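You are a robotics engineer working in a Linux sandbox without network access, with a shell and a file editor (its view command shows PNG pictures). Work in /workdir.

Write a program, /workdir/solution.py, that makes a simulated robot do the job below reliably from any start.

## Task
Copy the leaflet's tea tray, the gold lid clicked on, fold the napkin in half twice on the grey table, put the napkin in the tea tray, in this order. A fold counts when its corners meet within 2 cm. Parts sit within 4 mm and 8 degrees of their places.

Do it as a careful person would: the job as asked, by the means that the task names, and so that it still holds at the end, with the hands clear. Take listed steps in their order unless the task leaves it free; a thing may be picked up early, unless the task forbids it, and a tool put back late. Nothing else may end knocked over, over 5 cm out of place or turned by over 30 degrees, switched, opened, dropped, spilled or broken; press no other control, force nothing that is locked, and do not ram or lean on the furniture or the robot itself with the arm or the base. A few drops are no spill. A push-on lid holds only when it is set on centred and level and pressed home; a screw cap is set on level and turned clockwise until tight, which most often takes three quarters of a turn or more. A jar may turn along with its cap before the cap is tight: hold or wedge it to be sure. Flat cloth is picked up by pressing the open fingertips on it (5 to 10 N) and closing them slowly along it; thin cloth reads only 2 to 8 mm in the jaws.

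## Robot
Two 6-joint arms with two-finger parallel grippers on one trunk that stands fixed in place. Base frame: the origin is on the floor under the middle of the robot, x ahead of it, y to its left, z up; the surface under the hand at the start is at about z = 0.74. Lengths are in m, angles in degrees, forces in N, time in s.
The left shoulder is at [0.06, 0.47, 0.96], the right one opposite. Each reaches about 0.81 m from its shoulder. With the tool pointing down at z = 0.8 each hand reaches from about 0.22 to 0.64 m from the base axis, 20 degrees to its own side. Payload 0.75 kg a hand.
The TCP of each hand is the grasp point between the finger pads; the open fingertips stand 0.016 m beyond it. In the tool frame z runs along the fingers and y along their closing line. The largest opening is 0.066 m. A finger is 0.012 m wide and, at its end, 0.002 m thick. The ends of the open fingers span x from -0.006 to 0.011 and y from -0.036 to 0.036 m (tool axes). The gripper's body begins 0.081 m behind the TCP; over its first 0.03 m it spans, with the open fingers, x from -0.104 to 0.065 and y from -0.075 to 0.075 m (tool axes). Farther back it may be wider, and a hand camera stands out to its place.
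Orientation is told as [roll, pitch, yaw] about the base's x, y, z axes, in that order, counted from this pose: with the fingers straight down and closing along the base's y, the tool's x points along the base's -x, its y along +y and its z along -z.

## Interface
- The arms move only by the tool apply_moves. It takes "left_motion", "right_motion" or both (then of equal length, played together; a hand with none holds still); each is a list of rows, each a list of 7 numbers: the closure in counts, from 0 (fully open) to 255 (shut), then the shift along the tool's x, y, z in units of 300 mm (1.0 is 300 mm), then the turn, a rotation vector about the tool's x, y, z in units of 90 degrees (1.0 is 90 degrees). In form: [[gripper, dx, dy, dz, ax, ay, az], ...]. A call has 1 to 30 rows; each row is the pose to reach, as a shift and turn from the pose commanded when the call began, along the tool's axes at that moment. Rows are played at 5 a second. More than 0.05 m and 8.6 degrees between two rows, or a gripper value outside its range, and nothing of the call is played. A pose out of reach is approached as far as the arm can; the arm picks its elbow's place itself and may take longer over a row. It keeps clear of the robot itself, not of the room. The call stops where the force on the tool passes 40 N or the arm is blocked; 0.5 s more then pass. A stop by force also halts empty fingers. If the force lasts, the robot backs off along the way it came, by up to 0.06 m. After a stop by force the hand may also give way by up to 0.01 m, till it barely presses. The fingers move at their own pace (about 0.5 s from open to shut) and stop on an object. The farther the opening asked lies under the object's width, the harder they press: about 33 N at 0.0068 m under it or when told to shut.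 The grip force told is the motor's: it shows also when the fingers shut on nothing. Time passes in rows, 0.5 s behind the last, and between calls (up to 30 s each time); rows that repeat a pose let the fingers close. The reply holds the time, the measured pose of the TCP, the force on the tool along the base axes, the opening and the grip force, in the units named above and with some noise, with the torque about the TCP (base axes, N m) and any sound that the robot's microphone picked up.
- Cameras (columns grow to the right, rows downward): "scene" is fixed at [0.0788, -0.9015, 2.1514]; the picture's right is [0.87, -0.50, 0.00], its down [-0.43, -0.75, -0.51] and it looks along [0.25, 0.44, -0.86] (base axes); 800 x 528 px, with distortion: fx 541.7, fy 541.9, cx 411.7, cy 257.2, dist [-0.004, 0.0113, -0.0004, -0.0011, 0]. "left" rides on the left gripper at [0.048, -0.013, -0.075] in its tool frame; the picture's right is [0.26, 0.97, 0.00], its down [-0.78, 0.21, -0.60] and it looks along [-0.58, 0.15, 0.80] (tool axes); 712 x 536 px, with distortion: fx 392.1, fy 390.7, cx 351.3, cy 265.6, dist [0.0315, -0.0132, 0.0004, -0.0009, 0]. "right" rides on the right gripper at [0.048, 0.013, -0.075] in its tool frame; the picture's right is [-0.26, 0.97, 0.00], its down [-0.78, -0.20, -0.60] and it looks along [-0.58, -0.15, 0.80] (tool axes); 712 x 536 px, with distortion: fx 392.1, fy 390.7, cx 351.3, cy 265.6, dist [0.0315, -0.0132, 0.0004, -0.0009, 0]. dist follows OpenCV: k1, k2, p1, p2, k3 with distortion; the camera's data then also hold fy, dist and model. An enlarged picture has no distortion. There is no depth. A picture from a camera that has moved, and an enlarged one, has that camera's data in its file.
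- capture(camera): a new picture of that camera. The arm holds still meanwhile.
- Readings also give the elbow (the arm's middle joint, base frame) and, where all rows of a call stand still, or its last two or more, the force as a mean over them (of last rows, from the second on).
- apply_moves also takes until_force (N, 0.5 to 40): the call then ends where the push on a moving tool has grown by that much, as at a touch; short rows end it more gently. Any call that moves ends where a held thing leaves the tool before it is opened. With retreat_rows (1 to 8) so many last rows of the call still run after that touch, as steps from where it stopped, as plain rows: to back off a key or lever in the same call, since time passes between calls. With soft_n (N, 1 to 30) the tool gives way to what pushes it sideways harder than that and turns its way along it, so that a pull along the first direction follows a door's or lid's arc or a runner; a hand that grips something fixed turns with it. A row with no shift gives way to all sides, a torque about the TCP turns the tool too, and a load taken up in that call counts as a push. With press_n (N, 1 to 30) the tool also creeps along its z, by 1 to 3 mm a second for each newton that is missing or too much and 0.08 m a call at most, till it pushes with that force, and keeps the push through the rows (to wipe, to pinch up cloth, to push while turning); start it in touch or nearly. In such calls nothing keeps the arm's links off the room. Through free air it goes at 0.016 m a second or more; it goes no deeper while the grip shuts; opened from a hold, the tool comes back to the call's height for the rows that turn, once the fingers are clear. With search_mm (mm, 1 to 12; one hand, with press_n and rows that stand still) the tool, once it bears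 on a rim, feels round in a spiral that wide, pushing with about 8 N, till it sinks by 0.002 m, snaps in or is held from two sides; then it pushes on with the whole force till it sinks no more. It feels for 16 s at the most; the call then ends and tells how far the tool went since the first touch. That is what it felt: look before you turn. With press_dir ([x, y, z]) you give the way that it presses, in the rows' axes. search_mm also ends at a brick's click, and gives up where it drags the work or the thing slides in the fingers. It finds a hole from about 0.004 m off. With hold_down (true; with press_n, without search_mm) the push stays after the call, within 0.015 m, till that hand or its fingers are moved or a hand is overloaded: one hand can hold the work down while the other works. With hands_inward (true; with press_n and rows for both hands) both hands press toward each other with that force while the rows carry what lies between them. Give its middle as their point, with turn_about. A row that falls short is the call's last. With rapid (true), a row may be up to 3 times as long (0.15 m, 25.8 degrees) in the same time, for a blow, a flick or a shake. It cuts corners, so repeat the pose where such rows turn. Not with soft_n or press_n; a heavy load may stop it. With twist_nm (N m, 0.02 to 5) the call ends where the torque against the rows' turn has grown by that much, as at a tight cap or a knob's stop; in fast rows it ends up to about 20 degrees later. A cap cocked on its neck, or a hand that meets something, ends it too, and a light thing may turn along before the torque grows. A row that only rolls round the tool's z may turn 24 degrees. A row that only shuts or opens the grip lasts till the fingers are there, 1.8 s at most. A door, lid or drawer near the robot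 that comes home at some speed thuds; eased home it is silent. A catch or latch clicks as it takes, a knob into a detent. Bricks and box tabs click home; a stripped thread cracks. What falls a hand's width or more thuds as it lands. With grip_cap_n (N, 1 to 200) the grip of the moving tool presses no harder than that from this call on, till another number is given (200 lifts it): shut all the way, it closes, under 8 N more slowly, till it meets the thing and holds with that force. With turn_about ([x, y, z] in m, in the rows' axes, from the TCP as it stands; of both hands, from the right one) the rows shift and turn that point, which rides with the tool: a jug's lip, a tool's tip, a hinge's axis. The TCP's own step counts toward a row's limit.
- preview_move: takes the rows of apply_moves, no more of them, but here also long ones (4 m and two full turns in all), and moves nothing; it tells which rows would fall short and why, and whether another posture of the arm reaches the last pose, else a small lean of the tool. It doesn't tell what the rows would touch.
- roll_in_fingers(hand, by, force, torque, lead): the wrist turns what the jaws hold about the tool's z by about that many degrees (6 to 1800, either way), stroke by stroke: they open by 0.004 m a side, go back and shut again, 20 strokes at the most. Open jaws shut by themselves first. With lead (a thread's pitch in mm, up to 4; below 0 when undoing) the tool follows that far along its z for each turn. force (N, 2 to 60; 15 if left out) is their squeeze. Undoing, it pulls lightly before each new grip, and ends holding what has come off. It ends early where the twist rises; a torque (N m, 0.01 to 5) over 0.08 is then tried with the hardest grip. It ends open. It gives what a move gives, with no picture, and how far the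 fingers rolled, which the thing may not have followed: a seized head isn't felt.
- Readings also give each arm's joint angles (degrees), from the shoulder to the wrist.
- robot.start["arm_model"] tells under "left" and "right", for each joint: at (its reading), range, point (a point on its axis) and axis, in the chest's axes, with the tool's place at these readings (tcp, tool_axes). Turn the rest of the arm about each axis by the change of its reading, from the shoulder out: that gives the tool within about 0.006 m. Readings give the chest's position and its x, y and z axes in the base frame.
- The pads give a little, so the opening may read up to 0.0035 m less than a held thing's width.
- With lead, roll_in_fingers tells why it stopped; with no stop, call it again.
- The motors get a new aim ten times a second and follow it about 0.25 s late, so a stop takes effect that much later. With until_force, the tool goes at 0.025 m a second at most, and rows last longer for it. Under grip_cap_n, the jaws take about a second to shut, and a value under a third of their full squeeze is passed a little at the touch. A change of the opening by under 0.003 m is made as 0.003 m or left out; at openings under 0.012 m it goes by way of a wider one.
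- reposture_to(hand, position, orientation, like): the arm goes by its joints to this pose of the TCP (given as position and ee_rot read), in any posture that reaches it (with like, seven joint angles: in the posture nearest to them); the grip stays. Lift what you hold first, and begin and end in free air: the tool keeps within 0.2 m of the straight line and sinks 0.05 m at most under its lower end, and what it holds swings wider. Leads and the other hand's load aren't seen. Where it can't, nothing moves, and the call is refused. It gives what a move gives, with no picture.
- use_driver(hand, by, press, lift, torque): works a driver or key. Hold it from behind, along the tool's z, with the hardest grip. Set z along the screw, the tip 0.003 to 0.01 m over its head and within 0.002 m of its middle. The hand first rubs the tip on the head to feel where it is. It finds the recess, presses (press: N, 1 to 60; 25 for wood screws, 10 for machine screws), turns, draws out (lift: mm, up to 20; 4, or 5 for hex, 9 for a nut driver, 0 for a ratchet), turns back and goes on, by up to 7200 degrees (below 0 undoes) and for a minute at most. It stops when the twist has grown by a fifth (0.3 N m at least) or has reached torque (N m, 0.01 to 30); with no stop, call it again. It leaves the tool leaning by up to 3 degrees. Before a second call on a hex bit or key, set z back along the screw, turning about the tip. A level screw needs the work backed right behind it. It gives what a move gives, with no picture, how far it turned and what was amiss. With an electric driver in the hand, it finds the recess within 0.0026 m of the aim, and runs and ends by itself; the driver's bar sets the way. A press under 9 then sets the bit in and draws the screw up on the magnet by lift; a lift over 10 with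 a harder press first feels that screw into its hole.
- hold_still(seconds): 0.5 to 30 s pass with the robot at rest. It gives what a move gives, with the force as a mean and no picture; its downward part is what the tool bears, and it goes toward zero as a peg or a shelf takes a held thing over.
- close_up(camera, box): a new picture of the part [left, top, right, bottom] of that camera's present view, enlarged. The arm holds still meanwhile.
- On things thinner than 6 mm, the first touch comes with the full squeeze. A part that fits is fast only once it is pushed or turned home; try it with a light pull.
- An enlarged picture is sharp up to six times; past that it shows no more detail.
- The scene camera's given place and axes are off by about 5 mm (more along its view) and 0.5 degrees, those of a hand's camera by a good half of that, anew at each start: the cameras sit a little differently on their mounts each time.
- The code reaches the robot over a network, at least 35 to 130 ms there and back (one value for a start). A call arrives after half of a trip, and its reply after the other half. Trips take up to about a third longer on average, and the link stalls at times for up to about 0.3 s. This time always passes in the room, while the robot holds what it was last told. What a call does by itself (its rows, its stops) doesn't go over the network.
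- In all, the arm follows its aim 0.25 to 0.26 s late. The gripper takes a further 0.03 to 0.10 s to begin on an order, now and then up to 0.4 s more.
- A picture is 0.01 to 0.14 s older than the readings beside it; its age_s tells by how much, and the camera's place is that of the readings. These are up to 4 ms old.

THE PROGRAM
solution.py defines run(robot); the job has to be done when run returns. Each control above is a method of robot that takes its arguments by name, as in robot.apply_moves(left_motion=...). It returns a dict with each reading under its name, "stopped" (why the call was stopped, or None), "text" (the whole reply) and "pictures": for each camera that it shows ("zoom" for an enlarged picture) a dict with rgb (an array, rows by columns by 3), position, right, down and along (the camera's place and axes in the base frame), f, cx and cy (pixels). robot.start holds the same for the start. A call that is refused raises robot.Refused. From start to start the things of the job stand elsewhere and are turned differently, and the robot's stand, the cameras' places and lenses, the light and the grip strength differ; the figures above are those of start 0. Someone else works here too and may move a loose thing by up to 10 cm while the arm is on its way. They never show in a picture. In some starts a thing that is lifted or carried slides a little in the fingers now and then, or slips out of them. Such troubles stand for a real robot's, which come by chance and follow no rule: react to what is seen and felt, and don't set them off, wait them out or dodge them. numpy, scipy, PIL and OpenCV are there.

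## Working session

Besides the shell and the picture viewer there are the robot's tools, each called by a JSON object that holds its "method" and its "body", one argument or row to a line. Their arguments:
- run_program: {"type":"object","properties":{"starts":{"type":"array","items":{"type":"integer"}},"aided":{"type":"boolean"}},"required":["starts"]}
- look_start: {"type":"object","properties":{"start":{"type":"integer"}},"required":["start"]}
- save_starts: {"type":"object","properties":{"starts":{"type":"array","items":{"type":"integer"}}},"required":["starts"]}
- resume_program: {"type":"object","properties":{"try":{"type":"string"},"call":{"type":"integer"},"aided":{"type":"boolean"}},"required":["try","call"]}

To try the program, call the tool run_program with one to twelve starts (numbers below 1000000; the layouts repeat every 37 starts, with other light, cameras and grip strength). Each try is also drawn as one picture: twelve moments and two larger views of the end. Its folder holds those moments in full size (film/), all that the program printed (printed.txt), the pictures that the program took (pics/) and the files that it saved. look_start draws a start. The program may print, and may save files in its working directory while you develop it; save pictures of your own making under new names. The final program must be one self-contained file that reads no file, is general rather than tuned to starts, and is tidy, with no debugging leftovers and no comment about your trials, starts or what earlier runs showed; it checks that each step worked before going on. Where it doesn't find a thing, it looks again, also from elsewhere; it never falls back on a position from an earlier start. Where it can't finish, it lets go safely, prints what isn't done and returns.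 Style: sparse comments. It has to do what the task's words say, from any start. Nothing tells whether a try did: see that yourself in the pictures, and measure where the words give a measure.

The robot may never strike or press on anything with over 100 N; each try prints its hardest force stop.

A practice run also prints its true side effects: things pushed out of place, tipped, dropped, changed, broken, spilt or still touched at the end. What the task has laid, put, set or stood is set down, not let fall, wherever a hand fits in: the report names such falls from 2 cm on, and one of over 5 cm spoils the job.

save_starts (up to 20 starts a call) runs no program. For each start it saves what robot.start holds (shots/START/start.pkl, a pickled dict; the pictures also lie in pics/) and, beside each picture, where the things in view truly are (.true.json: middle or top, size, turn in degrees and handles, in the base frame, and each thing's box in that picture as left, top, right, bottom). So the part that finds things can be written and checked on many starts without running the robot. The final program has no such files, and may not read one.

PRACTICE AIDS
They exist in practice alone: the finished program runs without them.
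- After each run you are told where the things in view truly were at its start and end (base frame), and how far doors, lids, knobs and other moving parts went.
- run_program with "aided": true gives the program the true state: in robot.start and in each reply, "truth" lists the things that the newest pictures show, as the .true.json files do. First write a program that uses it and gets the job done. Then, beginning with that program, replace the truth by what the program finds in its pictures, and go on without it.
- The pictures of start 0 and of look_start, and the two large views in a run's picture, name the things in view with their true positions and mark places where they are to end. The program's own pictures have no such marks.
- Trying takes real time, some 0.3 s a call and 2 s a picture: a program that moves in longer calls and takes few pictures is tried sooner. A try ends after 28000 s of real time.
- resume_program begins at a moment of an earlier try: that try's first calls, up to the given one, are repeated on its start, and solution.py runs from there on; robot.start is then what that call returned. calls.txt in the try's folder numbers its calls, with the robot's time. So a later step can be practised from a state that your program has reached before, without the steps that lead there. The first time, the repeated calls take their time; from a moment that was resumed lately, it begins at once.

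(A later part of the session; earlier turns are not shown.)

```bash
cd /workdir; cat dev/t_a2.py; ls dev | tr '\n' ' '; ls runs | sed 's/_start.*//' | uniq -c | tr '\n' ' '
```

```text
SC={12: (-0.3769, 1.0848), 49: (0.3934, -0.9767), 86: (-0.6427, 0.8131), 123: (0.0127, -1.225), 160: (-0.4568, 0.7088), 197: (0.0865, -1.0333), 234: (0.0844, -0.0973), 271: (0.0328, 0.0136), 308: (0.1175, -0.895), 345: (0.2874, -0.9891)}
V={}
LINK=.01715
class N2(Napkin):
    def pinch_midline(self, corners, offset):
        along, poses = unit(corners[1] + corners[2] - corners[0] - corners[3]), {}
        for arm in self.arms:
            self.bench.park(arm)
        for arm in self.arms:
            point = self.side_corners(arm, corners, along).mean(0) - 0.015 * arm.outward * turned(along, 90) + offset * along
            poses[arm] = point, self.side_axes(arm, point, along, 14)
        self.approach(poses, 0.053, 0.03)
        forces = dict.fromkeys(self.arms, 7)
        self.touch_down(poses, forces)
        self.work_jaws(forces, 0)
        for arm, (_, axes) in poses.items():
            self.floor[arm] = arm.tips()[2] - 0.001 - 0.005 * abs(axes[2, 0])
        LOG('PINCH 1', [(arm.read('opening'), round(float(self.floor[arm]), 4)) for arm in self.arms])
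        self.half = norm(self.left.tips() - self.right.tips()) / 2
        self.lift(self.arms, 0.02)
        return poses

    def hoist(self, height):
        glide([{arm: arm.tilted(at(arm.tips(), TABLE_Z + height), arm.pose()[1], X) for arm in self.arms}], 0.012)

    def lay(self, crease, y, way_x, hang, leans, tilt, last=0.014):
        k = hang / 0.15
        def pose(ahead, height, tilt=0.0):
            return {arm: arm.tilted(np.array([crease + way_x * ahead, y + arm.outward * self.half, self.floor[arm] + height]),
                                    about_y(np.radians(way_x * tilt)) @ hand_axes(-90 * arm.outward, leans[arm]), -X) for arm in self.arms}
        way = np.array([(-0.215, 0.165), (-0.13, 0.151), (-0.09, 0.122), (-0.045, 0.072), (0, last / k)]) * k
        glide([pose(way[0, 0], way[0, 1] + 0.02), pose(*way[0])], 0.012)
        self.hang()
        run = np.r_[0, np.cumsum(norm(np.diff(way, axis=0)))]
        marks = np.r_[np.linspace(0, run[-1] - 0.012, 1 + int(np.ceil((run[-1] - 0.012) / 0.04)))[1:], run[-1] - 0.003, run[-1]]
        stops = [pose(np.interp(s, run, way[:, 0]), np.interp(s, run, way[:, 1]), tilt * max(1.5 * s / run[-1] - .5, 0)) for s in marks]
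        send({arm: arm.aims_for([arm.drawn_in(tips - axes @ PINCH, axes) for tips, axes in (stop[arm] for stop in stops)]) for arm in self.arms}, rapid=True)
        return pose

    def hang(self): pass

    def pinch_strip(self, corners, outline, lean, inset):
        along = unit(corners[1] + corners[2] - corners[0] - corners[3]); across = turned(along, 90)
        def middle(side):
            c = corners[2:].mean(0) if side > 0 else corners[:2].mean(0)
            rel = outline.rim - c
            edge = np.median((rel @ across)[(abs(rel @ along) < 0.03) & (abs(rel @ across) < 0.04)])
            band = (rel @ along)[abs(rel @ across - edge + side * 0.025) < 0.008]
            return c + edge * across + along * (band.max() + band.min()) / 2
        edges = {self.left: middle(1) + V['delta'] * along, self.right: middle(-1)}
        LOG('  middles', [(e * 1000).round().tolist() for e in edges.values()], MID())
        leans = {self.left: lean, self.right: 22}
        insets = {self.left: inset + 0.0051 * np.cos(np.radians(lean)), self.right: 0.016}
        forces = {self.left: 7, self.right: 9}
        poses = {arm: (edge - insets[arm] * arm.outward * across, self.side_axes(arm, edge, along, leans[arm])) for arm, edge in edges.items()}
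        self.approach(poses, 0.053, 0.028)
        arm = self.left
        shift = edge_beyond(arm.look(), edges[arm], across, self.floor[arm], 0.02) or 0.0
        LOG('  edge', round(shift * 1000, 1))
        poses[arm] = poses[arm][0] + shift * across, poses[arm][1]
        for again in (True, True, False):
            self.touch_down(poses, forces)
            point, axes = poses[arm]
            seen = edge_beyond(arm.look(), arm.tips()[:2], across, self.floor[arm], 0.016)
            LOG('  pressed seen', seen and round((seen - insets[arm] + inset) * 1000, 1))
            if not again or seen is None or abs(seen - insets[arm]) < 0.0015:
                break
            poses = {arm: (point + 0.7 * (seen - insets[arm]) * across, axes)}
            self.lift([arm], 0.012)
        self.right.look(); GAPS('2 pressed')
        self.work_jaws(forces, 0)
        self.left.look(); self.right.look(); GAPS('2 pinched'); LOG('PINCH 2', [arm.read('opening') for arm in self.arms])
        self.half = norm(self.left.tips() - self.right.tips()) / 2
        self.lift(self.arms, 0.02); self.lift(self.arms, 0.05)
        self.left.look(); GAPS('2 lifted'); LOG('  open', [arm.read('opening') for arm in self.arms])
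        return leans

def main(robot):
    global GAPS,MID
    def MID(): return None if own(robot) is None else (own(robot)[[2,3],:2].mean(0)*1000).round().tolist()
    def GAPS(tag): gaps(robot,tag)
    p=robot.start['pictures'].get('scene',{'position':[0,0]})['position'][:2]; k=min(range(10),key=lambda i:norm(np.subtract(p,list(SC.values())[i])))
    door=k in(8,9)
    V.update(door=door,x=[.020,.025][k%2],lean=22 if door else [26,38][k//2%2],inset=.010 if door else .003,delta=.004 if door else -.004,last=['toward','away'][k//4%2 if not door else k%2]); LOG('VARIANT',V)
    b=prepare(robot); N=N2(b); R,L=b.right,b.left
    c=N.survey([(.45,.1),(.45,-.1)]).corners(); LOG('corners',(c*1000).round().tolist())
    N.pinch_midline(c,0 if door else -LINK); hang=.15 if door else .167; N.hoist(hang+.037)
    pose=N.lay(.48 if door else .497,.078,1,hang,{L:14,R:14},8); L.look(); GAPS('1 laid')
    if door:
        send({arm:[arm.aim] for arm in N.arms},[0.018]); glide([pose(.024,.018,8),pose(.028,.04)],.008)
    else:
        glide([pose(.008,.003)],.004); F={L:5,R:5}; press(F); L.look(); GAPS('1 pressed')
        N.work_jaws(F,V['x']+.002,X,.004); L.look(); GAPS('1 opened'); LOG('  open',[a.read('opening') for a in N.arms])
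    N.withdraw(); mid=np.array([.41,.078]); zoom_at(robot,at(mid,.75),.16); GAPS('FOLD 1'); nap(robot,'  ')
    c=np.array([.425,.01])
    N.spin(mid,Y,c,-95,.10,.001); zoom_at(robot,at(c,.75),.16); gaps(robot,'SPUN')
    o=N.see_strip(c); k=o.corners(); LOG('corners',(k*1000).round().tolist()); nap(robot,'  ')
    leans=N.pinch_strip(k,o,V['lean'],V['inset']); leans[L]=min(leans[L],30)
    def hang(): L.look(); GAPS('2 hang')
    N.hang=hang
    tries=[(-1,10),(1,10),(-1,30)] if V['last']=='toward' else [(-1,30),(-1,10),(1,10)]
    for way,tilt in tries:
        N.hoist(.185)
        pose=N.lay(.34 if way<0 else .48,.03,way,.15,leans,tilt,.018); mid=np.array([.415,.03])
        L.look(); zoom_at(robot,at(mid,.75),.11); GAPS('2 laid %d %d'%(way,tilt)); LOG('  open',[(a.read('opening'),a.read('wrist_force')) for a in N.arms])
    send({arm:[arm.aim] for arm in N.arms},[0.018]); glide([pose(.024,.022,tilt),pose(.03,.05,tilt/2)],.008)
    N.withdraw(); zoom_at(robot,at(mid,.75),.11); gaps(robot,'FOLD 2'); nap(robot,'  ')
    N.look_at(L,mid+box_corners((-.1,-.1),(.1,.1)),-60,Outline(b.tray))
base0.py cl.py cloth0.py data.py e1.py e10.py e11.py e12.py e13.py e14.py e15.py e2.pkl e2.py e20.py e21.py e22.py e3.py e4.pkl e4.py e5.py e6.pkl e6.py e7.py e8.py e9.pkl e9.py fg.py fg2.py fg3.py fit0.pkl fit0.py fr.py fr2.py fr3.py g.sh kin.py lab.py leaf.py m.jpg m1.jpg m1.py m2.jpg m2.py m3.jpg m3.py m4.py mk.sh mock.py mont.py n001.jpg n002.jpg n003.jpg n004.jpg n005.jpg n006.jpg n007.jpg n008.jpg n009.jpg n010.jpg n011.jpg n012.jpg n013.jpg n014.jpg n015.jpg n016.jpg n017.jpg n018.jpg n019.jpg n020.jpg n021.jpg n022.jpg n023.jpg n024.jpg n025.jpg n026.jpg n027.jpg n028.jpg n029.jpg n030.jpg n031.jpg n032.jpg n033.jpg n034.jpg n035.jpg n036.jpg n037.jpg n038.jpg n039.jpg n040.jpg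 n041.jpg n042.jpg n043.jpg n044.jpg n045.jpg n046.jpg old ov0.jpg ov1.jpg ov2.jpg ov3.jpg ov4.jpg ov5.jpg ov6.jpg overview.py overview.txt pk.py prof.py pt.py q.py rec.py stats.py t_a2.py t_cl.py t_ctl.py t_data.py t_e.py t_fold.py t_m.py t_m1.py t_mid.py t_n.py t_p.py t_pinch.py t_q.py t_r.py t_s.py t_t.py t_tray.py t_u.py t_v.py t_w.py t_x.py t_y.py t_z.py tx.py util.py v0.py zs.py       1 002       1 004       1 005       2 006       2 007       2 008       8 009       4 010       3 011       4 012       4 013       4 014       7 016       8 017       8 018       8 019       8 020       8 021      10 022       8 023       8 024      10 025      10 026      10 027      10 028      10 029      10 030      10 031      10 032      10 033 
```

```bash
cd /workdir; cat src/b_see.py
```

```text
class Kind:
    """A round part. In mm: its profile (radius, height), its rings (radius, height, dip toward the eye) and the height
    of the fingertips on it. Then the limits of its top's looks, as View.looks gives them."""

    def __init__(self, name, profile, rings, grasp, looks):
        self.name, self.looks = name, np.array(looks)
        self.radii, self.heights = np.array(profile).T / 1000
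        self.rings = np.array(rings) / 1000
        self.height, self.radius = self.heights[-1], self.radii.max()
        self.grasp = grasp / 1000
        self.width = 2 * self.radius_at(self.grasp + np.arange(0, 0.012, 0.001)).max()

    def radius_at(self, heights):
        return np.interp(heights, self.heights, self.radii)

    def depth(self, place, axis, points):
        """How deep points lie in the part; below 0 outside it."""
        offsets = points - place
        z = offsets @ axis
        r = np.sqrt(np.maximum((offsets ** 2).sum(-1) - z ** 2, 0))
        return np.minimum(self.radius_at(z) - r, np.minimum(z, self.height - z))

    def hides(self, place, axis, points, eye, margin):
        rays = unit(eye - points)
        nearest = ((place + axis * self.height / 2 - points) * rays).sum(-1)
        steps = np.clip(nearest[:, None] + np.linspace(-0.045, 0.045, 46), 0.001, norm(eye - points)[:, None])
        return self.depth(place, axis, points[:, None] + steps[..., None] * rays[:, None]).max(1) > -margin

    def edges(self, place, axes, eye):
        axis = axes[:, 2]
        height = (eye - place) @ axis
        out = eye - place - height * axis
        u = unit(out)
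        v = np.cross(axis, u)
        a = np.linspace(0, 2 * np.pi, 48, endpoint=False)[:, None]
        points = [r * (np.cos(a) * u + np.sin(a) * v) + (z - sag * np.cos(a)) * axis for r, z, sag in self.rings]
        tangents = [np.cos(a) * v - np.sin(a) * u] * len(points)
        z = np.arange(0.003, self.height - 0.003, 0.0002)
        r, slope = self.radius_at(z), (self.radius_at(z + 0.002) - self.radius_at(z - 0.002)) / 0.004
        cosine = np.clip((r + slope * (height - z)) / (norm(out) + 1e-9), -1, 1)
        run = np.cumsum(np.hypot(r * np.gradient(np.arccos(cosine)), 0.0002 * norm(unit(eye - place) @ axes[:, :2]))) // 0.003
        keep = (np.diff(run, prepend=0) > 0) & (abs(cosine) < 1) & (abs(slope) < 0.42)
        z, r, slope, cosine = (x[keep, None] for x in (z, r, slope, cosine))
        for side in (1, -1):
            outward = cosine * u + side * np.sqrt(1 - cosine ** 2) * v
            points.append(r * outward + z * axis)
            tangents.append(axis + slope * outward)
        points, tangents = place + np.vstack(points), np.vstack(tangents)
        seen = ~self.hides(place, axis, points, eye, -0.0007)
        return points[seen], tangents[seen]


CUP = Kind("cup", [(20, 0), (21, 1), (21.5, 12), (23.3, 20), (26.6, 31), (27, 40), (26.9, 53), (26, 54)],
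           [(27, 53.5, 0), (23.8, 53.6, 0.1), (21.1, 0.7, -0.4)],
           34, [(-0.35, 0), (-0.35, -0.06), (-1.3, 0.1), (-2.2, -0.5)])
POT = Kind("honey pot", [(20, 0), (20.9, 1), (21.2, 12), (22.7, 18), (25.8, 32), (25.1, 45), (19.5, 63), (20.7, 74), (20.3, 75)],
           [(20.9, 74.3, 0.1), (17.8, 74.7, 0.6), (20.5, 0.7, -0.4)],
           31, [(0.01, 0.15), (-0.17, -0.01), (-1.2, 0.45), (-2.2, -0.5)])
CADDY = Kind("caddy", [(25, 0), (25, 56), (23.3, 56.1), (23.3, 66), (22.5, 67)],
             [(23, 66, -0.6), (20.4, 67.2, 0.3), (24.9, 56, 0.3), (24.9, 0.4, -0.4)],
             38, [(0.15, 0.4), (-0.45, -0.18), (-1.7, -0.6), (-2.2, 0)])
GOLD_LID = Kind("gold lid", [(26, 0), (25.9, 15), (25, 16)],
                [(25, 15.8, 0), (25.8, 0.2, 0.2)],
                7.5, [(-0.05, 0.4), (-1.2, -0.2), (-0.6, 0.9), (-0.5, 0.2)])
POT_LID = Kind("pot lid", [(14, 0), (14, 6.9), (22.5, 7), (22.5, 9.5), (7.1, 12.5), (7.5, 19), (7.9, 26), (5, 29)],
               [(22.8, 8.4, 0.5)],
               16, [(-0.1, 0.12), (-0.1, 0.09), (0.14, 0.9), (-0.55, 0.15)])
STRAINER = Kind("strainer", [(16.5, 0), (22.5, 25.9), (28.5, 26), (28.5, 29)],
                [(28.4, 28.9, 0), (21.6, 29, 0), (16, 0.3, -0.3)],
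                21, [(-0.04, 0.12), (-0.045, 0.09), (-0.85, 0.2), (-1.15, 0.05)])
PARTS = [CUP, CUP, STRAINER, POT, CADDY, POT_LID, GOLD_LID]

TABLE_Z, TRAY_HEIGHT, SOCKET_DEPTH = 0.74, 0.018, 0.012
TRAY_TINT = np.array([0.7, 0.6, -0.5])
TRAY_HALF = np.array([0.16, 0.15])
BASIN = np.array([[-0.153, -0.143], [0.066, 0.143]])
SOCKETS = np.array([[0.113, 0.105, 0.0225], [0.113, 0.035, 0.0225], [0.113, -0.035, 0.0225], [0.113, -0.105, 0.026]])


def box_corners(low, high):
    return np.array([[low[0], low[1]], [high[0], low[1]], [high[0], high[1]], [low[0], high[1]]])


def tray_edges(place, axes, eye):
    """The tray's outline, basin and sockets, each running with the bright wood on its left."""
    eye = axes.T @ (eye - place)
    points, tangents = [], []
    for corners, outer in ((box_corners(-TRAY_HALF, TRAY_HALF), True), (box_corners(*BASIN)[::-1], False)):
        for a, b in zip(corners, np.roll(corners, -1, 0)):
            side_shows = outer and cross(b - a, eye[:2] - a) < 0
            line = a + np.linspace(0.02, 0.98, 56)[:, None] * (b - a)
            points.append(np.c_[line, np.full(56, 0 if side_shows else TRAY_HEIGHT)])
            tangents.append(np.tile(at(unit(b - a), 0), (56, 1)))
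    a = np.linspace(0, 2 * np.pi, 40, endpoint=False)
    for x, y, r in SOCKETS:
        points.append(np.c_[x + r * np.cos(a), y + r * np.sin(a), 0 * a + TRAY_HEIGHT])
        tangents.append(np.c_[np.sin(a), -np.cos(a), 0 * a])
    return place + np.vstack(points) @ axes.T, np.vstack(tangents) @ axes.T


def finger_edges(opening):
    """The fingers' outline in the tool frame, running with the finger on its right."""
    tip_back, tip_front = np.array([-1.23, -0.1, 15]), np.array([8.55, -0.1, 15])
    lines = [(tip_back, tip_front, 8, 0.15, 0.85), ([8.55, 2.27, 15], [15.73, 17.03, -20], 20, 0.04, 0.75),
             ([-17.39, 4.37, -30], tip_back, 24, 0, 0.96)]
    points, tangents = [], []
    for side in (1, -1):
        for a, b, count, begin, end in lines:
            a, b = ((np.array(p) / 1000 + [0, opening / 2, 0]) * [1, side, 1] for p in (a, b))
            points.append(a + np.linspace(begin, end, count)[:, None] * (b - a))
            tangents.append(np.tile(unit(b - a) * side, (count, 1)))
    return np.vstack(points), np.vstack(tangents)


class Fit:
    """Where a model's edges lie in a picture, and what share of them was found there."""

    def __init__(self, place, axes, share=0.0, count=0, in_view=0.0):
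        self.place, self.axes, self.share, self.count, self.in_view = place, axes, share, count, in_view
        self.axis = axes[:, 2]


class View:
    """A picture of a hand's camera, without its distortion, placed by the arm's calibration."""

    FINGER = np.array([[-1.2, -0.1, 15], [8.6, -0.1, 15], [8.6, 2.3, 15], [14.5, 14.5, -14], [21, 29, -40], [5, 45, -60],
                       [-28.2, 7.4, -60]]) / 1000

    def __init__(self, picture, arm):
        self.arm, self.joints, self.opening = arm, arm.joints(), arm.read("opening")
        self.f, self.centre = picture["f"], np.array([picture["cx"], picture["cy"]])
        lens = np.array([[self.f, 0, picture["cx"]], [0, self.f, picture["cy"]], [0, 0, 1]])
        given = lens * [[1, 1, 1], [1, picture.get("fy", self.f) / self.f, 1], [1, 1, 1]]
        size = picture["rgb"].shape[1::-1]
        maps = cv2.initUndistortRectifyMap(given, np.array(picture.get("dist", [0] * 5), float), None, lens, size, cv2.CV_32FC1)
        rgb = cv2.remap(picture["rgb"], *maps, cv2.INTER_CUBIC, borderMode=cv2.BORDER_REPLICATE)
        self.rgb = cv2.GaussianBlur(rgb.astype(np.float32), (0, 0), 0.8)
        self.update()

    def update(self):
        self.tool = forward(self.arm.side, self.joints + self.arm.bias)
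        self.eye, self.axes = compose(self.tool, self.arm.camera)
        hidden = np.zeros(self.rgb.shape[:2], np.uint8)
        for side in (1, -1):
            corners = (self.FINGER + [0, self.opening / 2, 0]) * [1, side, 1]
            cv2.fillPoly(hidden, [np.round(self.project(self.tool[0] + corners @ self.tool[1].T)).astype(np.int32)], 1)
        self.clear = cv2.dilate(hidden, np.ones((9, 9), np.uint8)) == 0
        self.clear[:3] = self.clear[-3:] = self.clear[:, :3] = self.clear[:, -3:] = False

    def project(self, points):
        local = (points - self.eye) @ self.axes
        return np.clip(local[..., :2] / np.maximum(local[..., 2:], 0.003) * self.f + self.centre, -9000, 9000)

    def sample(self, pixels):
        flat = pixels.reshape(len(pixels), -1, 2).astype(np.float32)
        return cv2.remap(self.rgb, flat, None, cv2.INTER_LINEAR, borderMode=cv2.BORDER_REPLICATE).reshape(*pixels.shape[:-1], 3)

    def shows(self, pixels):
        spots = np.clip(np.round(pixels).astype(int), 0, np.array(self.clear.shape[::-1]) - 1)
        return self.clear[spots[..., 1], spots[..., 0]]

    def unhidden(self, points, things, margin=0.002):
        seen = self.shows(self.project(points))
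        for thing in things:
            if seen.any():
                seen[seen] = ~thing.kind.hides(thing.place, thing.axis, points[seen], self.eye, margin)
        return seen

    def steps_across(self, pixels, normals, reach, tint):
        """Edge strength (0 to 1) at half-pixel steps along the normals, and each peak's exact offset."""
        offsets = np.arange(-2 * reach - 3, 2 * reach + 4) / 2
        spots = pixels[:, None] + offsets[:, None] * normals[:, None]
        along = normals[:, None, ::-1] * [1, -1]
        before, after = self.sample(spots - 1.5 * along), self.sample(spots + 1.5 * along)
        colours = (before + after + self.sample(spots)) / 3
        change = colours[:, 4:] - colours[:, :-4]
        size = norm(change) if tint is None else np.maximum(change @ tint, 0)
        left, middle, right = size[:, :-2], size[:, 1:-1], size[:, 2:]
        peak = (middle >= left) & (middle > right) & self.shows(spots[:, 3:-3])
        contrast = np.maximum(middle - 0.8 * norm(after - before)[:, 3:-3], 0) / (colours[:, 3:-3].mean(2) + 60)
        exact = offsets[3:-3] + 0.25 * (left - right) / np.minimum(left - 2 * middle + right, -1e-6)
        return peak * contrast ** 2 / (contrast ** 2 + 0.045 ** 2), exact

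    def fit(self, edges, place, axes, spread, things=(), tint=None, pivot=0.0):
        """Lays a model's edges on the picture's: a random search within the spread (3 shifts, 3 turns), then least squares."""
        spread, change = np.array(spread, float), np.zeros(6)
        middle = place + pivot * axes[:, 2]
        draws = np.random.default_rng(0).normal(size=(2500, 6)) * spread
        draws[0] = 0
        for scale in (1, 0.5, 0.25, 0.1, 0, 0, 0, 0):
            rotation = turn(change[3:])
            fit = Fit(middle + change[:3] + rotation @ (place - middle), rotation @ axes)
            points, tangents = edges(fit.place, fit.axes, self.eye)
            seen = self.unhidden(points, things)
            if seen.sum() < 12:
                return fit
            points, tangents = points[seen], tangents[seen]
            pixels = self.project(points)
            normals = unit(self.project(points + 1e-4 * tangents) - pixels)[:, ::-1] * [1, -1]
            moves = [*np.eye(3), *(np.cross(e, points - middle - change[:3]) for e in np.eye(3))]
            slopes = np.array([((self.project(points + 1e-5 * m) - pixels) * normals).sum(1) for m in moves]).T / 1e-5
            if scale:
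                shifts = (scale * draws @ slopes.T).astype(np.float32)
                reach = int(min(2.5 * shifts.std(0).max(), 90)) + 3
                strength = self.steps_across(pixels, normals, reach, tint)[0]
                slack = max(0.22 * shifts.std(), 0.7)
                soft = strength.copy()
                for k in range(1, int(4 * slack) + 1):
                    near = strength * np.exp(-(k / 2 / slack) ** 2 / 2)
                    soft[:, k:] = np.maximum(soft[:, k:], near[:, :-k])
                    soft[:, :-k] = np.maximum(soft[:, :-k], near[:, k:])
                soft[:, [0, -1]] = 0
                scores = soft[np.arange(len(points)), np.clip(np.round(2 * (shifts + reach)).astype(int), 0, 4 * reach)].mean(1)
                change += scale * draws[np.argmax(scores - 0.006 * (((change + scale * draws) / (spread + 1e-9)) ** 2).sum(1))]
            else:
                strength, exact = self.steps_across(pixels, normals, 3, tint)
                best = np.arange(len(points)), np.argmax(strength * np.exp(-(np.arange(-6, 7) / 5) ** 2), 1)
                strength, misses = strength[best], np.clip(exact[best], -4, 4)
                weights = 0.5 * strength / (1 + (misses / 0.8) ** 2)
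                prior = np.diag(1 / (spread + 1e-6) ** 2)
                change += np.linalg.solve(slopes.T * weights @ slopes + prior, slopes.T @ (weights * misses) - prior @ change)
        fit.share, fit.count, fit.in_view = np.mean(strength * np.exp(-(misses / 1.5) ** 2)), len(points), seen.mean()
        return fit

    def fit_part(self, kind, place, axis, spread, things=()):
        return self.fit(kind.edges, place, axes_about(axis), spread, things, pivot=kind.rings[0][1])

    def fit_tray(self, place, axes, spread, things=()):
        return self.fit(tray_edges, place, axes, spread, things, TRAY_TINT)

    def fit_camera(self):
        """The camera's pose in the tool frame, from where the open fingers lie in the picture."""
        points, tangents = finger_edges(self.opening)
        self.clear[3:-3, 3:-3] = True
        fit = self.fit(lambda place, axes, eye: (place + points @ axes.T, tangents @ axes.T), *self.tool,
                       [0.003] * 3 + [0.004] * 3, tint=np.full(3, 0.6), pivot=-0.075)
        return relative((fit.place, fit.axes), (self.eye, self.axes)), fit.share

    def from_above(self, z, low, high, cell):
        """The picture laid on a level plane: the plane's points, their colours and which of them show."""
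        x, y = np.meshgrid(np.arange(low[0], high[0], cell), np.arange(low[1], high[1], cell))
        points = np.dstack([x, y, np.full_like(x, z)])
        pixels = self.project(points)
        return points, self.sample(pixels), self.shows(pixels)

    def likely_places(self, outlines, z, low, high, cell, blur, count):
        """Where on a level plane the picture's edges best follow one of the outlines (points and tangents about 0)."""
        border = max(abs(points).max() for points, _ in outlines) + cell
        points, colours, shown = self.from_above(z, np.subtract(low, border), np.add(high, border), cell)
        gy, gx = np.gradient(np.log(colours + 40), axis=(0, 1))
        energy = (gx ** 2 + gy ** 2).sum(2) + 0.025 ** 2
        fields = [cv2.GaussianBlur(f / energy * shown, (0, 0), blur / cell) for f in ((gy ** 2 - gx ** 2).sum(2), -2 * (gx * gy).sum(2))]
        half, scores = int(border / cell) + 1, []
        for outline, tangents in outlines:
            columns, rows = (np.round(outline[:, :2] / cell).astype(int) + half).T
            angles, score = 2 * np.arctan2(tangents[:, 1], tangents[:, 0]), 0
            for field, weights in zip(fields, (np.cos(angles), np.sin(angles))):
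                kernel = np.zeros((2 * half + 1, 2 * half + 1), np.float32)
                np.add.at(kernel, (rows, columns), weights / len(outline))
                score = score + cv2.filter2D(field.astype(np.float32), -1, kernel, borderType=cv2.BORDER_CONSTANT)
            scores.append(score * np.all((points[..., :2] >= low) & (points[..., :2] <= high), 2))
        best = np.max(scores, 0)
        peaks = np.argwhere((best > 0.08) & (best >= cv2.dilate(best, np.ones((13, 13), np.uint8))))
        peaks = sorted(map(tuple, peaks), key=lambda peak: -best[peak])[:count]
        return [(points[peak], np.argmax([score[peak] for score in scores])) for peak in peaks]

    def likely_parts(self, kind, low, high, count):
        a = np.linspace(0, 2 * np.pi, 120, endpoint=False)
        radius, height, _ = kind.rings[0]
        rings = [(np.c_[np.cos(a), np.sin(a)] * radius * scale, np.c_[-np.sin(a), np.cos(a)]) for scale in (0.88, 0.94, 1, 1.06)]
        return [p - height * UP for p, _ in self.likely_places(rings, TABLE_Z + height, low, high, 0.0015, 0.001, count)]

    def note_grey(self):
        """Keeps the table's colour, as this camera shows it."""
        _, colours, shown = self.from_above(TABLE_Z, (0.31, -0.42), (0.66, 0.52), 0.004)
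        colours = colours[shown & (np.ptp(colours, axis=2) < 0.3 * colours.max(2)) & (colours.min(2) > 60)]
        if len(colours) > 900:
            self.arm.greys.append(np.median(colours, 0))
            self.arm.grey = np.median(self.arm.greys, 0)

    def colours_on(self, fit, radii, height):
        a, r = (g.ravel()[:, None] for g in np.meshgrid(np.linspace(0, 6.1, 30), radii))
        pixels = self.project(fit.place + r * (np.cos(a) * fit.axes[:, 0] + np.sin(a) * fit.axes[:, 1]) + height * fit.axis)
        pixels = pixels[self.shows(pixels)]
        return self.sample(pixels) if len(pixels) else np.zeros((1, 3))

    def looks(self, kind, fit):
        """The top's log red/green, blue/green and brightness against the table, and its darkest tenth against its rim."""
        radius, height, _ = kind.rings[0]
        top, rim = self.colours_on(fit, radius * np.linspace(0.15, 0.7, 5), height), self.colours_on(fit, [radius - 0.0014], height)
        red, green, blue = np.log((np.median(top, 0) + 5) / (self.arm.grey + 5))
        return np.array([red - green, blue - green, green, np.log((np.percentile(top.mean(1), 10) + 5) / (np.median(rim.mean(1)) + 5))])

    def resembles(self, kind, fit):
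        looks = self.looks(kind, fit)
        return bool(np.all((looks > kind.looks[:, 0]) & (looks < kind.looks[:, 1])))

    def find_parts(self, kinds, low, high, doubt, things=()):
        """The upright parts within an area, best first; doubt is how far the camera's tilt may be off."""
        found = []
        for kind in kinds:
            for place in self.likely_parts(kind, low, high, 3 + int(9 * norm(np.subtract(high, low)))):
                if self.resembles_roughly(kind, place):
                    depth = 0.003 + 0.7 * doubt * norm(place - self.eye)
                    fit = self.fit_part(kind, place, UP, [0.004, 0.004, depth, doubt, doubt, 0], things)
                    fit.kind, fit.score = kind, fit.share + 0.0008 * fit.count - 0.02 * ((fit.place[2] - TABLE_Z) / depth) ** 2
                    if fit.share > 0.48 and fit.score > 0.55 and fit.in_view > 0.55 and self.resembles(kind, fit):
                        found.append(fit)
        kept = []
        for fit in sorted(found, key=lambda fit: -fit.score):
            top = fit.place + fit.kind.rings[0][1] * fit.axis
            if all(norm(np.cross(unit(top - self.eye), other.place + other.kind.rings[0][1] * other.axis - self.eye)) > 0.025 for other in kept):
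                kept.append(fit)
        return kept

    def resembles_roughly(self, kind, place):
        looks = self.looks(kind, Fit(place, np.eye(3)))[:2]
        return np.all((looks > kind.looks[:2, 0] - 0.1) & (looks < kind.looks[:2, 1] + 0.1))

    def find_tray(self, doubt):
        yaws = np.radians(np.arange(-24, 25, 6))
        outlines = [tray_edges(np.zeros(3), about_z(yaw), UP) for yaw in yaws]
        spread = [0.008, 0.008, 0.3 * doubt, doubt, doubt, 0.04]
        fits = [self.fit_tray(at(place, TABLE_Z), about_z(yaws[i]), spread)
                for place, i in self.likely_places(outlines, TABLE_Z + TRAY_HEIGHT, (0.3, -0.7), (0.7, 0), 0.003, 0.005, 5)]
        return max(fits, key=lambda fit: (fit.share - 0.4) * fit.count, default=None)


class Thing:
    """A part or the tray at one resting place, with every look that the hands have had at it there."""

    def __init__(self, kind, z=TABLE_Z):
        self.kind, self.z, self.looks = kind, z, []
        self.mark = np.array([0, 0, kind.rings[0][1] if kind else TRAY_HEIGHT])
        self.place, self.axes, self.axis = np.zeros(3), np.eye(3), UP

    def seen(self, view, fit):
        self.looks.append((view.arm, view.joints, relative(view.tool, (fit.place + fit.axes @ self.mark, fit.axes))))
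        self.place, self.axes, self.axis = fit.place, fit.axes, fit.axis

    def last_seen(self):
        """Its pose by the last look alone: right for that hand, near where it looked from."""
        arm, joints, local = self.looks[-1]
        place, axes = compose(forward(arm.side, joints + arm.bias), local)
        return place - (axes @ self.mark if self.kind is None else self.mark), axes


def calibrate(arms, things):
    """Finds the joints' offsets with which all looks at each thing agree and put it level at its known height."""
    things = [thing for thing in things if thing.looks]
    for sweep in range(4):
        size = 12 + 3 * len(things)
        normal, pull = np.diag([1 / BIAS_SPREAD ** 2] * 12 + [1e-3] * (size - 12)), np.zeros(size)
        pull[:12] = -np.concatenate([arm.bias for arm in arms]) / BIAS_SPREAD ** 2
        for k, thing in enumerate(things):
            yaw = np.arctan2(thing.axes[1, 0], thing.axes[0, 0])
            for arm, joints, local in thing.looks:
                tool = forward(arm.side, joints + arm.bias)
                (place, axes), (eye, _) = compose(tool, local), compose(tool, arm.camera)
                points, pivots = joint_axes(arm.side, joints + arm.bias)
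                slopes, first = np.zeros((6, size)), 6 * arms.index(arm)
                slopes[:, first:first + 6] = np.c_[np.cross(pivots, place - points), pivots].T
                slopes[[0, 1, 5], 12 + 3 * k + np.arange(3)] = -1
                miss = np.r_[place - at(thing.place, thing.z + thing.mark[2]), turn_vector(axes @ about_z(-yaw))]
                distance, ray = norm(place - eye), unit(place - eye)
                across = 0.001 + 0.005 * distance
                weights = np.zeros((6, 6))
                weights[:3, :3] = np.linalg.inv(across ** 2 * np.eye(3) + np.outer(ray, ray) * (0.05 * distance ** 2) ** 2 * bool(thing.kind))
                weights[3:, 3:] = np.eye(3) / 0.007 ** 2 * (thing.kind is None)
                weights /= 1 + (miss @ weights @ miss / 12 if sweep else 0)
                normal += slopes.T @ weights @ slopes
                pull -= slopes.T @ weights @ miss
        change = np.linalg.solve(normal, pull)
        for i, arm in enumerate(arms):
            arm.bias = arm.bias + change[6 * i:6 * i + 6]
        for thing, (x, y, yaw) in zip(things, change[12:].reshape(-1, 3)):
            thing.place, thing.axis = at(thing.place[:2] + [x, y], thing.z), UP
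            thing.axes = about_z(np.arctan2(thing.axes[1, 0], thing.axes[0, 0]) + yaw)
```

```bash
cd /workdir; cat dev/pk.py dev/pt.py dev/zs.py dev/g.sh; cat runs/032_start271/log.txt | cut -c1-220 | head -70
```

```text
import sys,pickle,cv2,numpy as np
# pk.py out cols width crop(x0,y0,x1,y1 or -) run:lo-hi[:cam] ...
out,cols,w,crop=sys.argv[1],int(sys.argv[2]),int(sys.argv[3]),sys.argv[4]; ims=[]
for spec in sys.argv[5:]:
    p=spec.split(':'); L=pickle.load(open('/workdir/runs/%s/log.pkl'%p[0].replace('_','_start'),'rb'))
    ns=[n for r in p[1].split(',') for n in range(int(r.split('-')[0]),int(r.split('-')[-1])+1)]
    for name,kw,d,l in L:
        if d.get('n') in ns and name in('capture','close_up'):
            for c,pic in d['pictures'].items():
                if len(p)>2 and c[0] not in p[2]: continue
                im=cv2.imdecode(np.frombuffer(pic['rgb'],np.uint8),1)[:,:,::-1]
                if crop!='-' and c!='zoom': x0,y0,x1,y1=map(int,crop.split(',')); im=im[y0:y1,x0:x1]
                h=int(w*.75); s=min(w/im.shape[1],h/im.shape[0]); im=cv2.resize(im,None,fx=s,fy=s,interpolation=cv2.INTER_AREA if s<1 else cv2.INTER_CUBIC)
                t=np.zeros((h,w,3),np.uint8); t[:min(h,im.shape[0]),:min(w,im.shape[1])]=im[:h,:w]; cv2.putText(t,'%s %d %s'%(p[0],d['n'],c[0]),(4,14),0,.45,(255,0,0),1); ims.append(t)
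while len(ims)%cols: ims.append(np.zeros_like(ims[0]))
cv2.imwrite(out,np.vstack([np.hstack(ims[i:i+cols]) for i in range(0,len(ims),cols)]),[1,90]); print(len(ims))
import sys,pickle,re,subprocess
# pt.py out cols width crop RUN starts "from-tag" count [cams]: the pictures from the log line with that tag on
out,cols,w,crop,run,starts,tag,count=sys.argv[1:9]; cams=sys.argv[9] if len(sys.argv)>9 else 'lrz'; spec=[]
for s in starts.split(','):
    n=[int(l[1:].split()[0]) for l in open(f'/workdir/runs/{run}_start{s}/log.txt') if re.search(tag,l)]
    if not n: continue
    L=pickle.load(open(f'/workdir/runs/{run}_start{s}/log.pkl','rb'))
    ns=[d['n'] for name,kw,d,l in L if name in('capture','close_up') and d.get('n',0)>=n[0] and any(c[0] in cams for c in d['pictures'])][:int(count)]
    spec.append(f'{run}_{s}:'+','.join(map(str,ns)))
subprocess.run(['python','/workdir/dev/pk.py',out,cols,w,crop]+spec)
# zs.py out run idx[,idx] [cols width]: the idx-th zoom pictures of every start of a run
import sys,glob
from PIL import Image,ImageDraw
out,run,idx=sys.argv[1:4]; cols=int(sys.argv[4]) if len(sys.argv)>4 else 5; W=int(sys.argv[5]) if len(sys.argv)>5 else 390; H=W*2//3
ims=[]
for i in map(int,idx.split(',')):
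    for d in sorted(glob.glob(f'/workdir/runs/{run}_start*')):
        z=sorted(glob.glob(d+'/pics/*_zoom.png'))
        im=Image.open(z[i]).convert('RGB').resize((W,H)) if -len(z)<=i<len(z) else Image.new('RGB',(W,H))
        ImageDraw.Draw(im).text((4,4),d.split('start')[-1]+' #%d'%i,fill=(0,0,255)); ims.append(im)
m=Image.new('RGB',(cols*W,-(-len(ims)//cols)*H))
for i,im in enumerate(ims): m.paste(im,(i%cols*W,i//cols*H))
m.save(out,quality=88)
#!/bin/bash
# g.sh run regex
for d in /workdir/runs/$1_start*; do echo "== ${d##*start} $(grep -h VARIANT $d/log.txt | sed 's/.*VARIANT//')"; grep -E "$2" $d/log.txt | sed -E 's/ open [0-9.]+ top 0\./ ^/; s/^\[[0-9]+ [0-9]+\] +//; s/GAPS //; s/, /,/g; s/\.0\b//g' | cut -c1-${3:-110}; done
[0 0] VARIANT {'op': 0.047, 'e': 0.0015, 'F': 7, 'tilt': 20, 'rel': 0.02, 'sweep': 0.03}
[15 30] left sees tray 0.92 497
[25 45] corners [[288.0, -76.0], [626.0, -76.0], [620.0, 264.0], [282.0, 266.0]]
[30 54]   corners left [[0.0, -2.0], [2.0, -2.0]]
[32 58]   corners right [[-2.0, 0.0], [-2.0, 0.0]]
[42 85] PINCH 1 [(0.0031, np.float64(0.7405)), (0.0039, np.float64(0.7397))]
[61 132] SPUN GAPS [[-8, -2, 0], [-8, -7, 0], [-340, -42, 0], [-340, -47, 0]] open 0.53 top 0.756
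[68 150] corners [[272.0, -88.0], [608.0, -46.0], [588.0, 126.0], [244.0, 70.0]]
[68 150]    [[592, 121, 741], [252, 79, 741], [244, 72, 741], [584, 119, 741]] 0.53 0.756 {}
[71 158]   edge left [-3.5 11.8]
[72 158]   edge right [-0.6 -0.1]
[80 165]   pressed left seen 2.6 roll 0.6
[81 165]   pressed right seen 3.4 roll 0.3
[81 165] 2 pressed GAPS [[-8, -2, 0], [-8, -6, -2], [-338, -44, 1], [-338, -48, -1]] open 0.52 top 0.756
[83 173] PINCH 2 [0.0042, 0.005] behind 0.12 1.0
[83 173]   rel [[-2.0, 15.0, 4.0], [-8.0, 13.0, -3.0]] [0.0042, 0.005]
[88 182] 2 mid GAPS [[-10, -4, -1], [-22, -127, -113], [-124, -25, 127], [-136, -148, 15]] open 0.27 top 0.884
[88 182]   rel [[0.0, 15.0, 3.0], [-22.0, -112.0, -110.0]] [0.002, 0.0025]
[88 182]   far [[500.0, 102.0], [532.0, -38.0]] [[503.0, 113.0], [493.0, 109.0]]
[90 186] 2 laid GAPS [[-10, -5, -1], [-97, -118, 3], [-36, -26, 17], [-123, -139, 21]] open 0.25 top 0.775
[90 186]   tips [[-0.0, -0.0], [2.0, 1.0]] [[-6.0, 2.9, 2.0], [4.7, 3.5, -0.4]]
[90 186]   rel [[1.0, 15.0, 4.0], [-96.0, -103.0, 7.0]] [0.002, 0.0025]
[94 190] 2 free GAPS [[-10, -5, -1], [-125, -123, -3], [-6, -17, 22], [-121, -135, 20]] open 0.25 top 0.773
[99 201] 2 spread GAPS [[-9, -6, 0], [-80, -150, -1], [7, -10, 16], [-64, -154, 15]] open 0.25 top 0.775
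[104 211] FOLD 2 GAPS [[-9, -6, 0], [-80, -150, -1], [7, -10, 16], [-64, -154, 15]] open 0.25 top 0.775
[104 211]    [[500, 121, 741], [507, 111, 757], [427, -39, 756], [491, 115, 741]] 0.25 0.775 {}
[114 236] SPUN 2 GAPS [[-1, -11, 0], [47, -165, -1], [11, -2, 16], [59, -156, 15]] open 0.25 top 0.773
[116 240] corners [[272.0, 14.0], [438.0, -38.0], [482.0, 92.0], [348.0, 162.0]] unseen 0
[123 251] 3 pressed GAPS [[-1, -11, 0], [48, -166, -3], [11, -1, 16], [60, -156, 13]] open 0.25 top 0.773
[124 254] PINCH 3 0.0098
[125 254] 3 pinched GAPS [[-1, -11, 0], [60, -156, -13], [12, 1, 15], [73, -144, 2]] open 0.24 top 0.773
[129 264] 3 rim GAPS [[4, -10, 0], [117, -110, 34], [7, 7, 14], [120, -93, 48]] open 0.23 top 0.817
[131 268] 3 laid GAPS [[4, -8, 0], [116, -113, 5], [7, 3, 16], [119, -102, 21]] open 0.25 top 0.793
[136 275] END GAPS [[4, -8, 0], [120, -112, -4], [7, 3, 16], [123, -101, 12]] open 0.26 top 0.784
[136 275]    [[298, -227, 747], [305, -224, 763], [425, -336, 759], [302, -235, 747]] 0.26 0.784 {}
```

```bash
cd /workdir; python dev/pk.py dev/n047.jpg 4 480 - 032_271:79-99:l 032_86:79-101:l; cat runs/032_start86/log.txt | cut -c1-200 | sed -n 9,30p
```

```text
16
[67 142]    [[604, 90, 742], [261, 88, 741], [253, 82, 741], [596, 85, 741]] 0.52 0.755 {}
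[70 150]   edge left [-3.8 12.5]
[71 150]   edge right [0.2 0. ]
[78 157]   pressed left seen 0.6 roll 0.7
[79 157]   pressed right seen 2.6 roll 0.1
[79 157] 2 pressed GAPS [[-8, -5, -1], [-8, -7, -1], [-339, -4, -1], [-339, -6, -1]] open 0.52 top 0.755
[81 165] PINCH 2 [0.0041, 0.0017] behind 0.0 1.0
[81 165]   rel [[4.0, 11.0, 5.0], [0.0, 10.0, -4.0]] [0.0041, 0.0017]
[86 173] 2 mid GAPS [[-8, -5, 0], [-1, 0, -11], [-123, -17, 132], [-116, -12, 121]] open 0.27 top 0.886
[86 173]   rel [[3.0, 11.0, 7.0], [2.0, 11.0, -4.0]] [0.0031, 0.0017]
[86 173]   far [[508.0, 90.0], [522.0, -54.0]] [[513.0, 95.0], [505.0, 90.0]]
[88 178] 2 laid GAPS [[-8, -5, -1], [-5, -1, -9], [-35, -16, 20], [-32, -12, 12]] open 0.25 top 0.774
[88 178]   tips [[2.0, 1.0], [-5.0, 2.0]] [[-6.2, 3.7, 0.6], [-6.6, -5.3, 4.8]]
[88 178]   rel [[5.0, 12.0, 6.0], [-0.0, 11.0, -3.0]] [0.0031, 0.0017]
[92 183] 2 free GAPS [[-9, -5, 0], [-68, -6, -8], [17, -8, 14], [-42, -9, 6]] open 0.27 top 0.785
[97 194] 2 spread GAPS [[-7, -7, -1], [-19, -13, 4], [20, -2, 11], [8, -8, 16]] open 0.28 top 0.771
[102 204] FOLD 2 GAPS [[-7, -7, -1], [-19, -13, 4], [20, -2, 11], [8, -8, 16]] open 0.28 top 0.771
[102 204]    [[508, 101, 742], [528, 99, 753], [509, 86, 757], [501, 94, 741]] 0.28 0.771 {}
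[112 229] SPUN 2 GAPS [[0, -10, -1], [-4, -23, 3], [15, 14, 11], [11, 1, 15]] open 0.29 top 0.771
[114 234] corners [[270.0, 12.0], [414.0, -60.0], [490.0, 110.0], [358.0, 174.0]] unseen 22
[121 246] 3 pressed GAPS [[0, -10, -1], [-4, -23, 3], [15, 14, 11], [11, 1, 15]] open 0.29 top 0.771
[122 249] PINCH 3 0.0099
```

View /workdir/dev/n047.jpg

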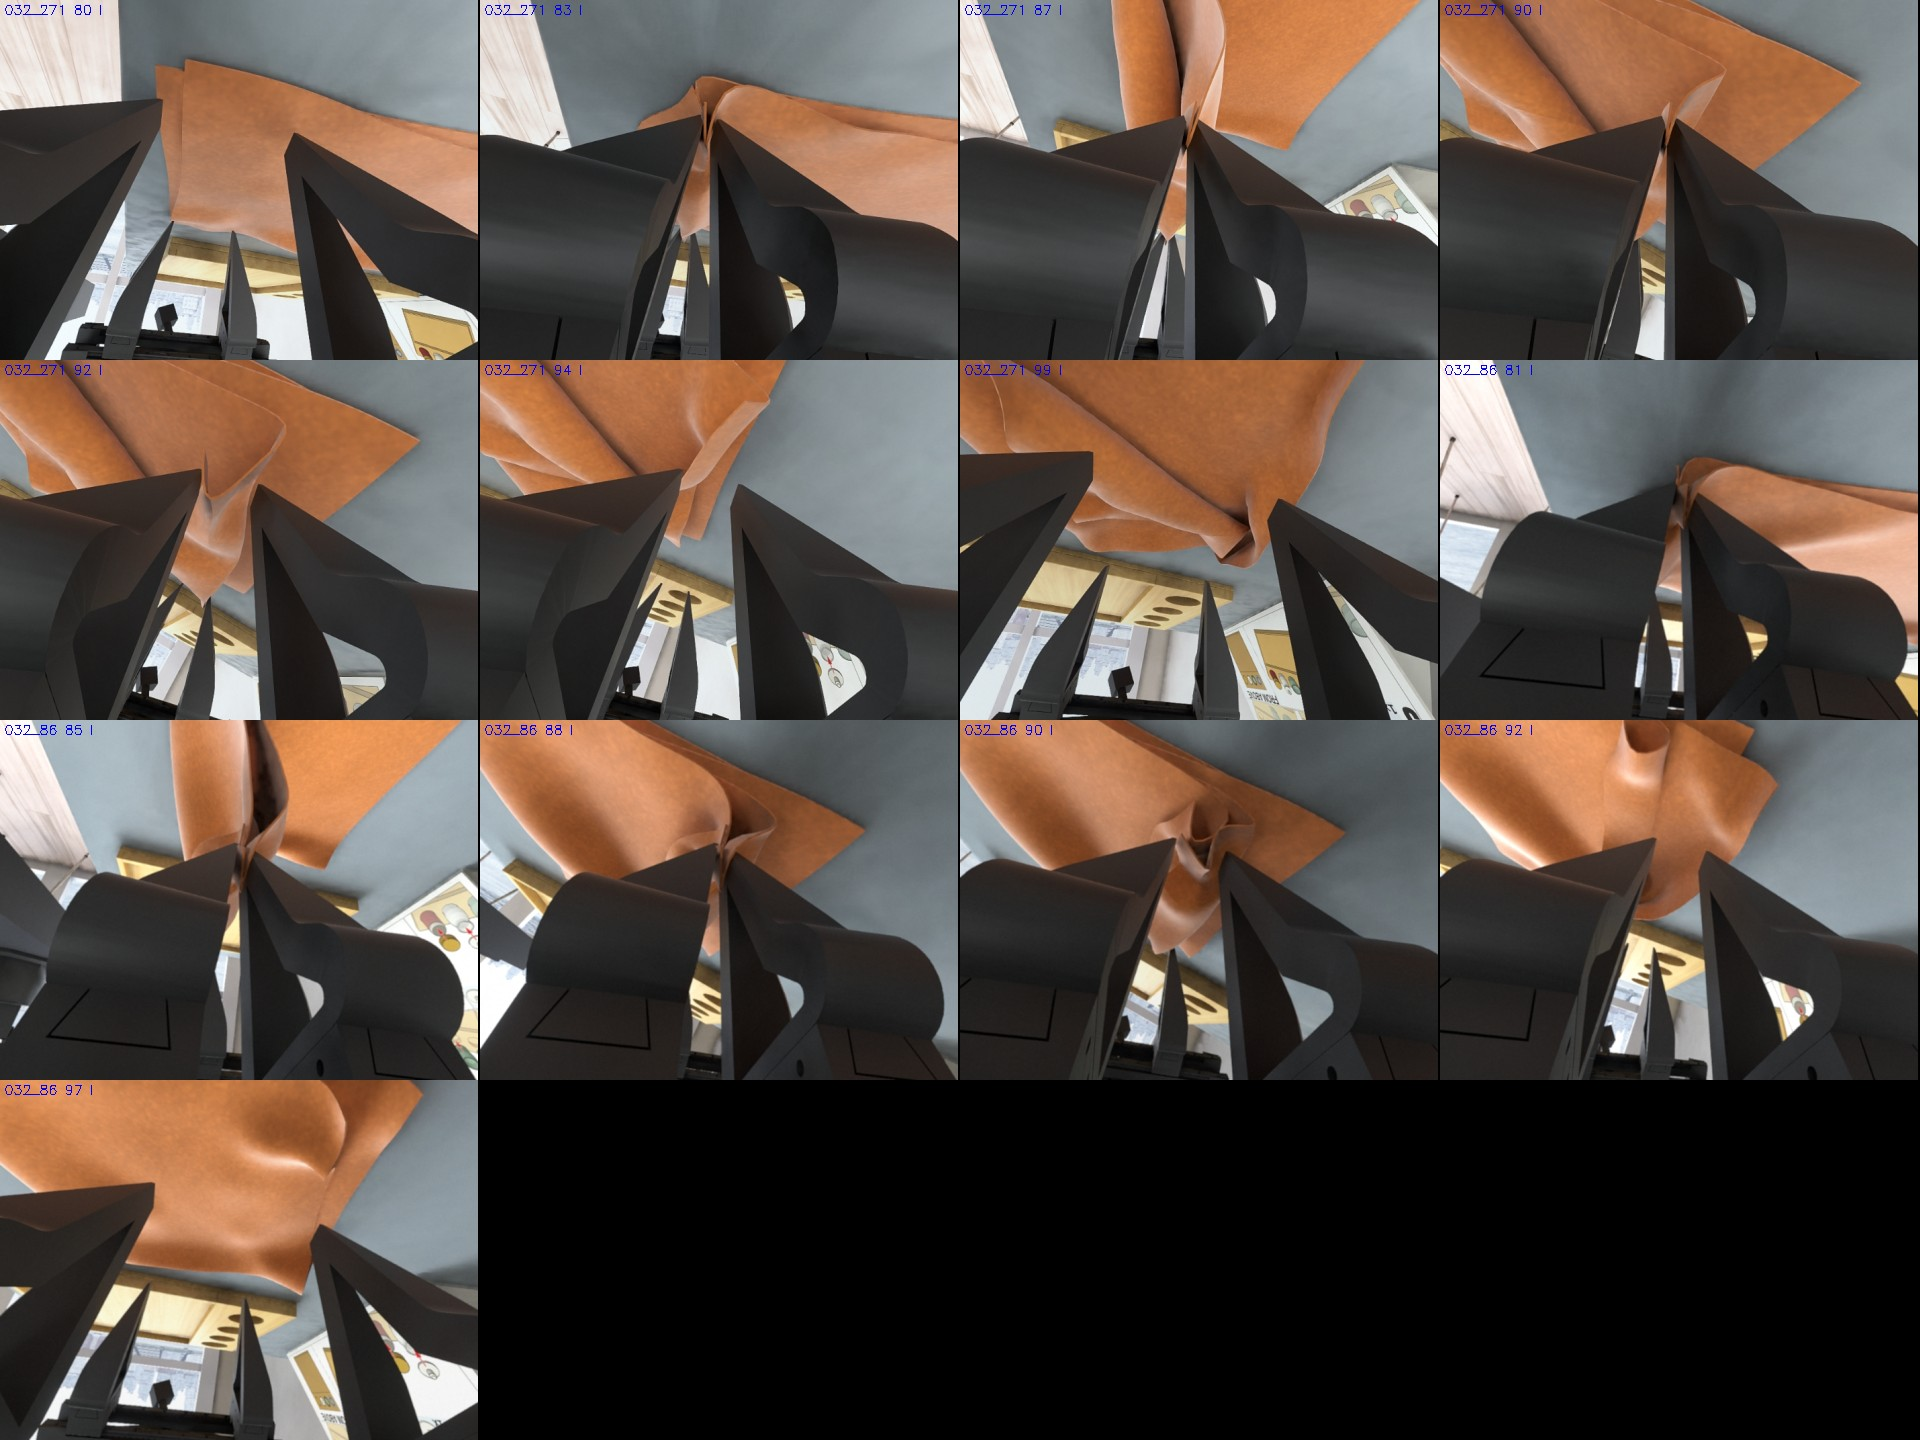

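```bash
cd /workdir; grep -l "zlay" dev/t_*.py; for r in runs/0{16..31}_start12; do [ -f $r/log.txt ] && echo "$r $(grep -c . $r/log.txt) $(grep -h -m1 VARIANT $r/log.txt | cut -c1-150) $(grep -c 'low corner' $r/log.txt)"; done; ls runs/025_start12
```

```text
dev/t_e.py
dev/t_u.py
runs/017_start12 114  8
runs/018_start12 45  2
runs/019_start12 65  0
runs/020_start12 61  0
runs/021_start12 66  0
runs/022_start12 49  0
runs/023_start12 54 [15 27] VARIANT F 14 lean 0 in 0.026 nin 0.012 step 0.01 slack 0.03 depth 0.028 lift 0.055 0
runs/024_start12 57 [15 28] VARIANT lean 25 nin 0.012 in 0.014 sweep 0.03 0.03 depth 0.012 roll 0 0
runs/025_start12 72 [15 26] VARIANT nin 0.006 centre 0.0 depth 0.014 roll 0 [('right', 'iron', '-0.004', '0.001', '0'), ('right', 'push', '-0.012', '0.008', '0.011')] 0
runs/026_start12 56 [15 27] VARIANT speed 0.05 depth 0.034 roll 2.5 0
runs/027_start12 75 [15 27] VARIANT in 0.016 lp 6 h1 0.018 depth 0.04 roll 1.5 0
runs/028_start12 376 [15 27] VARIANT tilt 60 early 1 pre 0.0 ci 0.015 deep 0.005 0
runs/029_start12 61 [15 30] VARIANT op 0.058 e 0.0045 F 11 side 0.017 sweep 0.025 roll 1.5 0
runs/030_start12 76 [15 28] VARIANT e 0.0035 F 7 sweep 0.03 FS 6 0
runs/031_start12 31 [0 0] VARIANT {'op': 0.034, 'e': 0.002, 'F': 7, 'rel': 0.066, 'sweep': 0} 0
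calls.txt
film
film.png
log.pkl
log.txt
pics
printed.txt
solution.py
```

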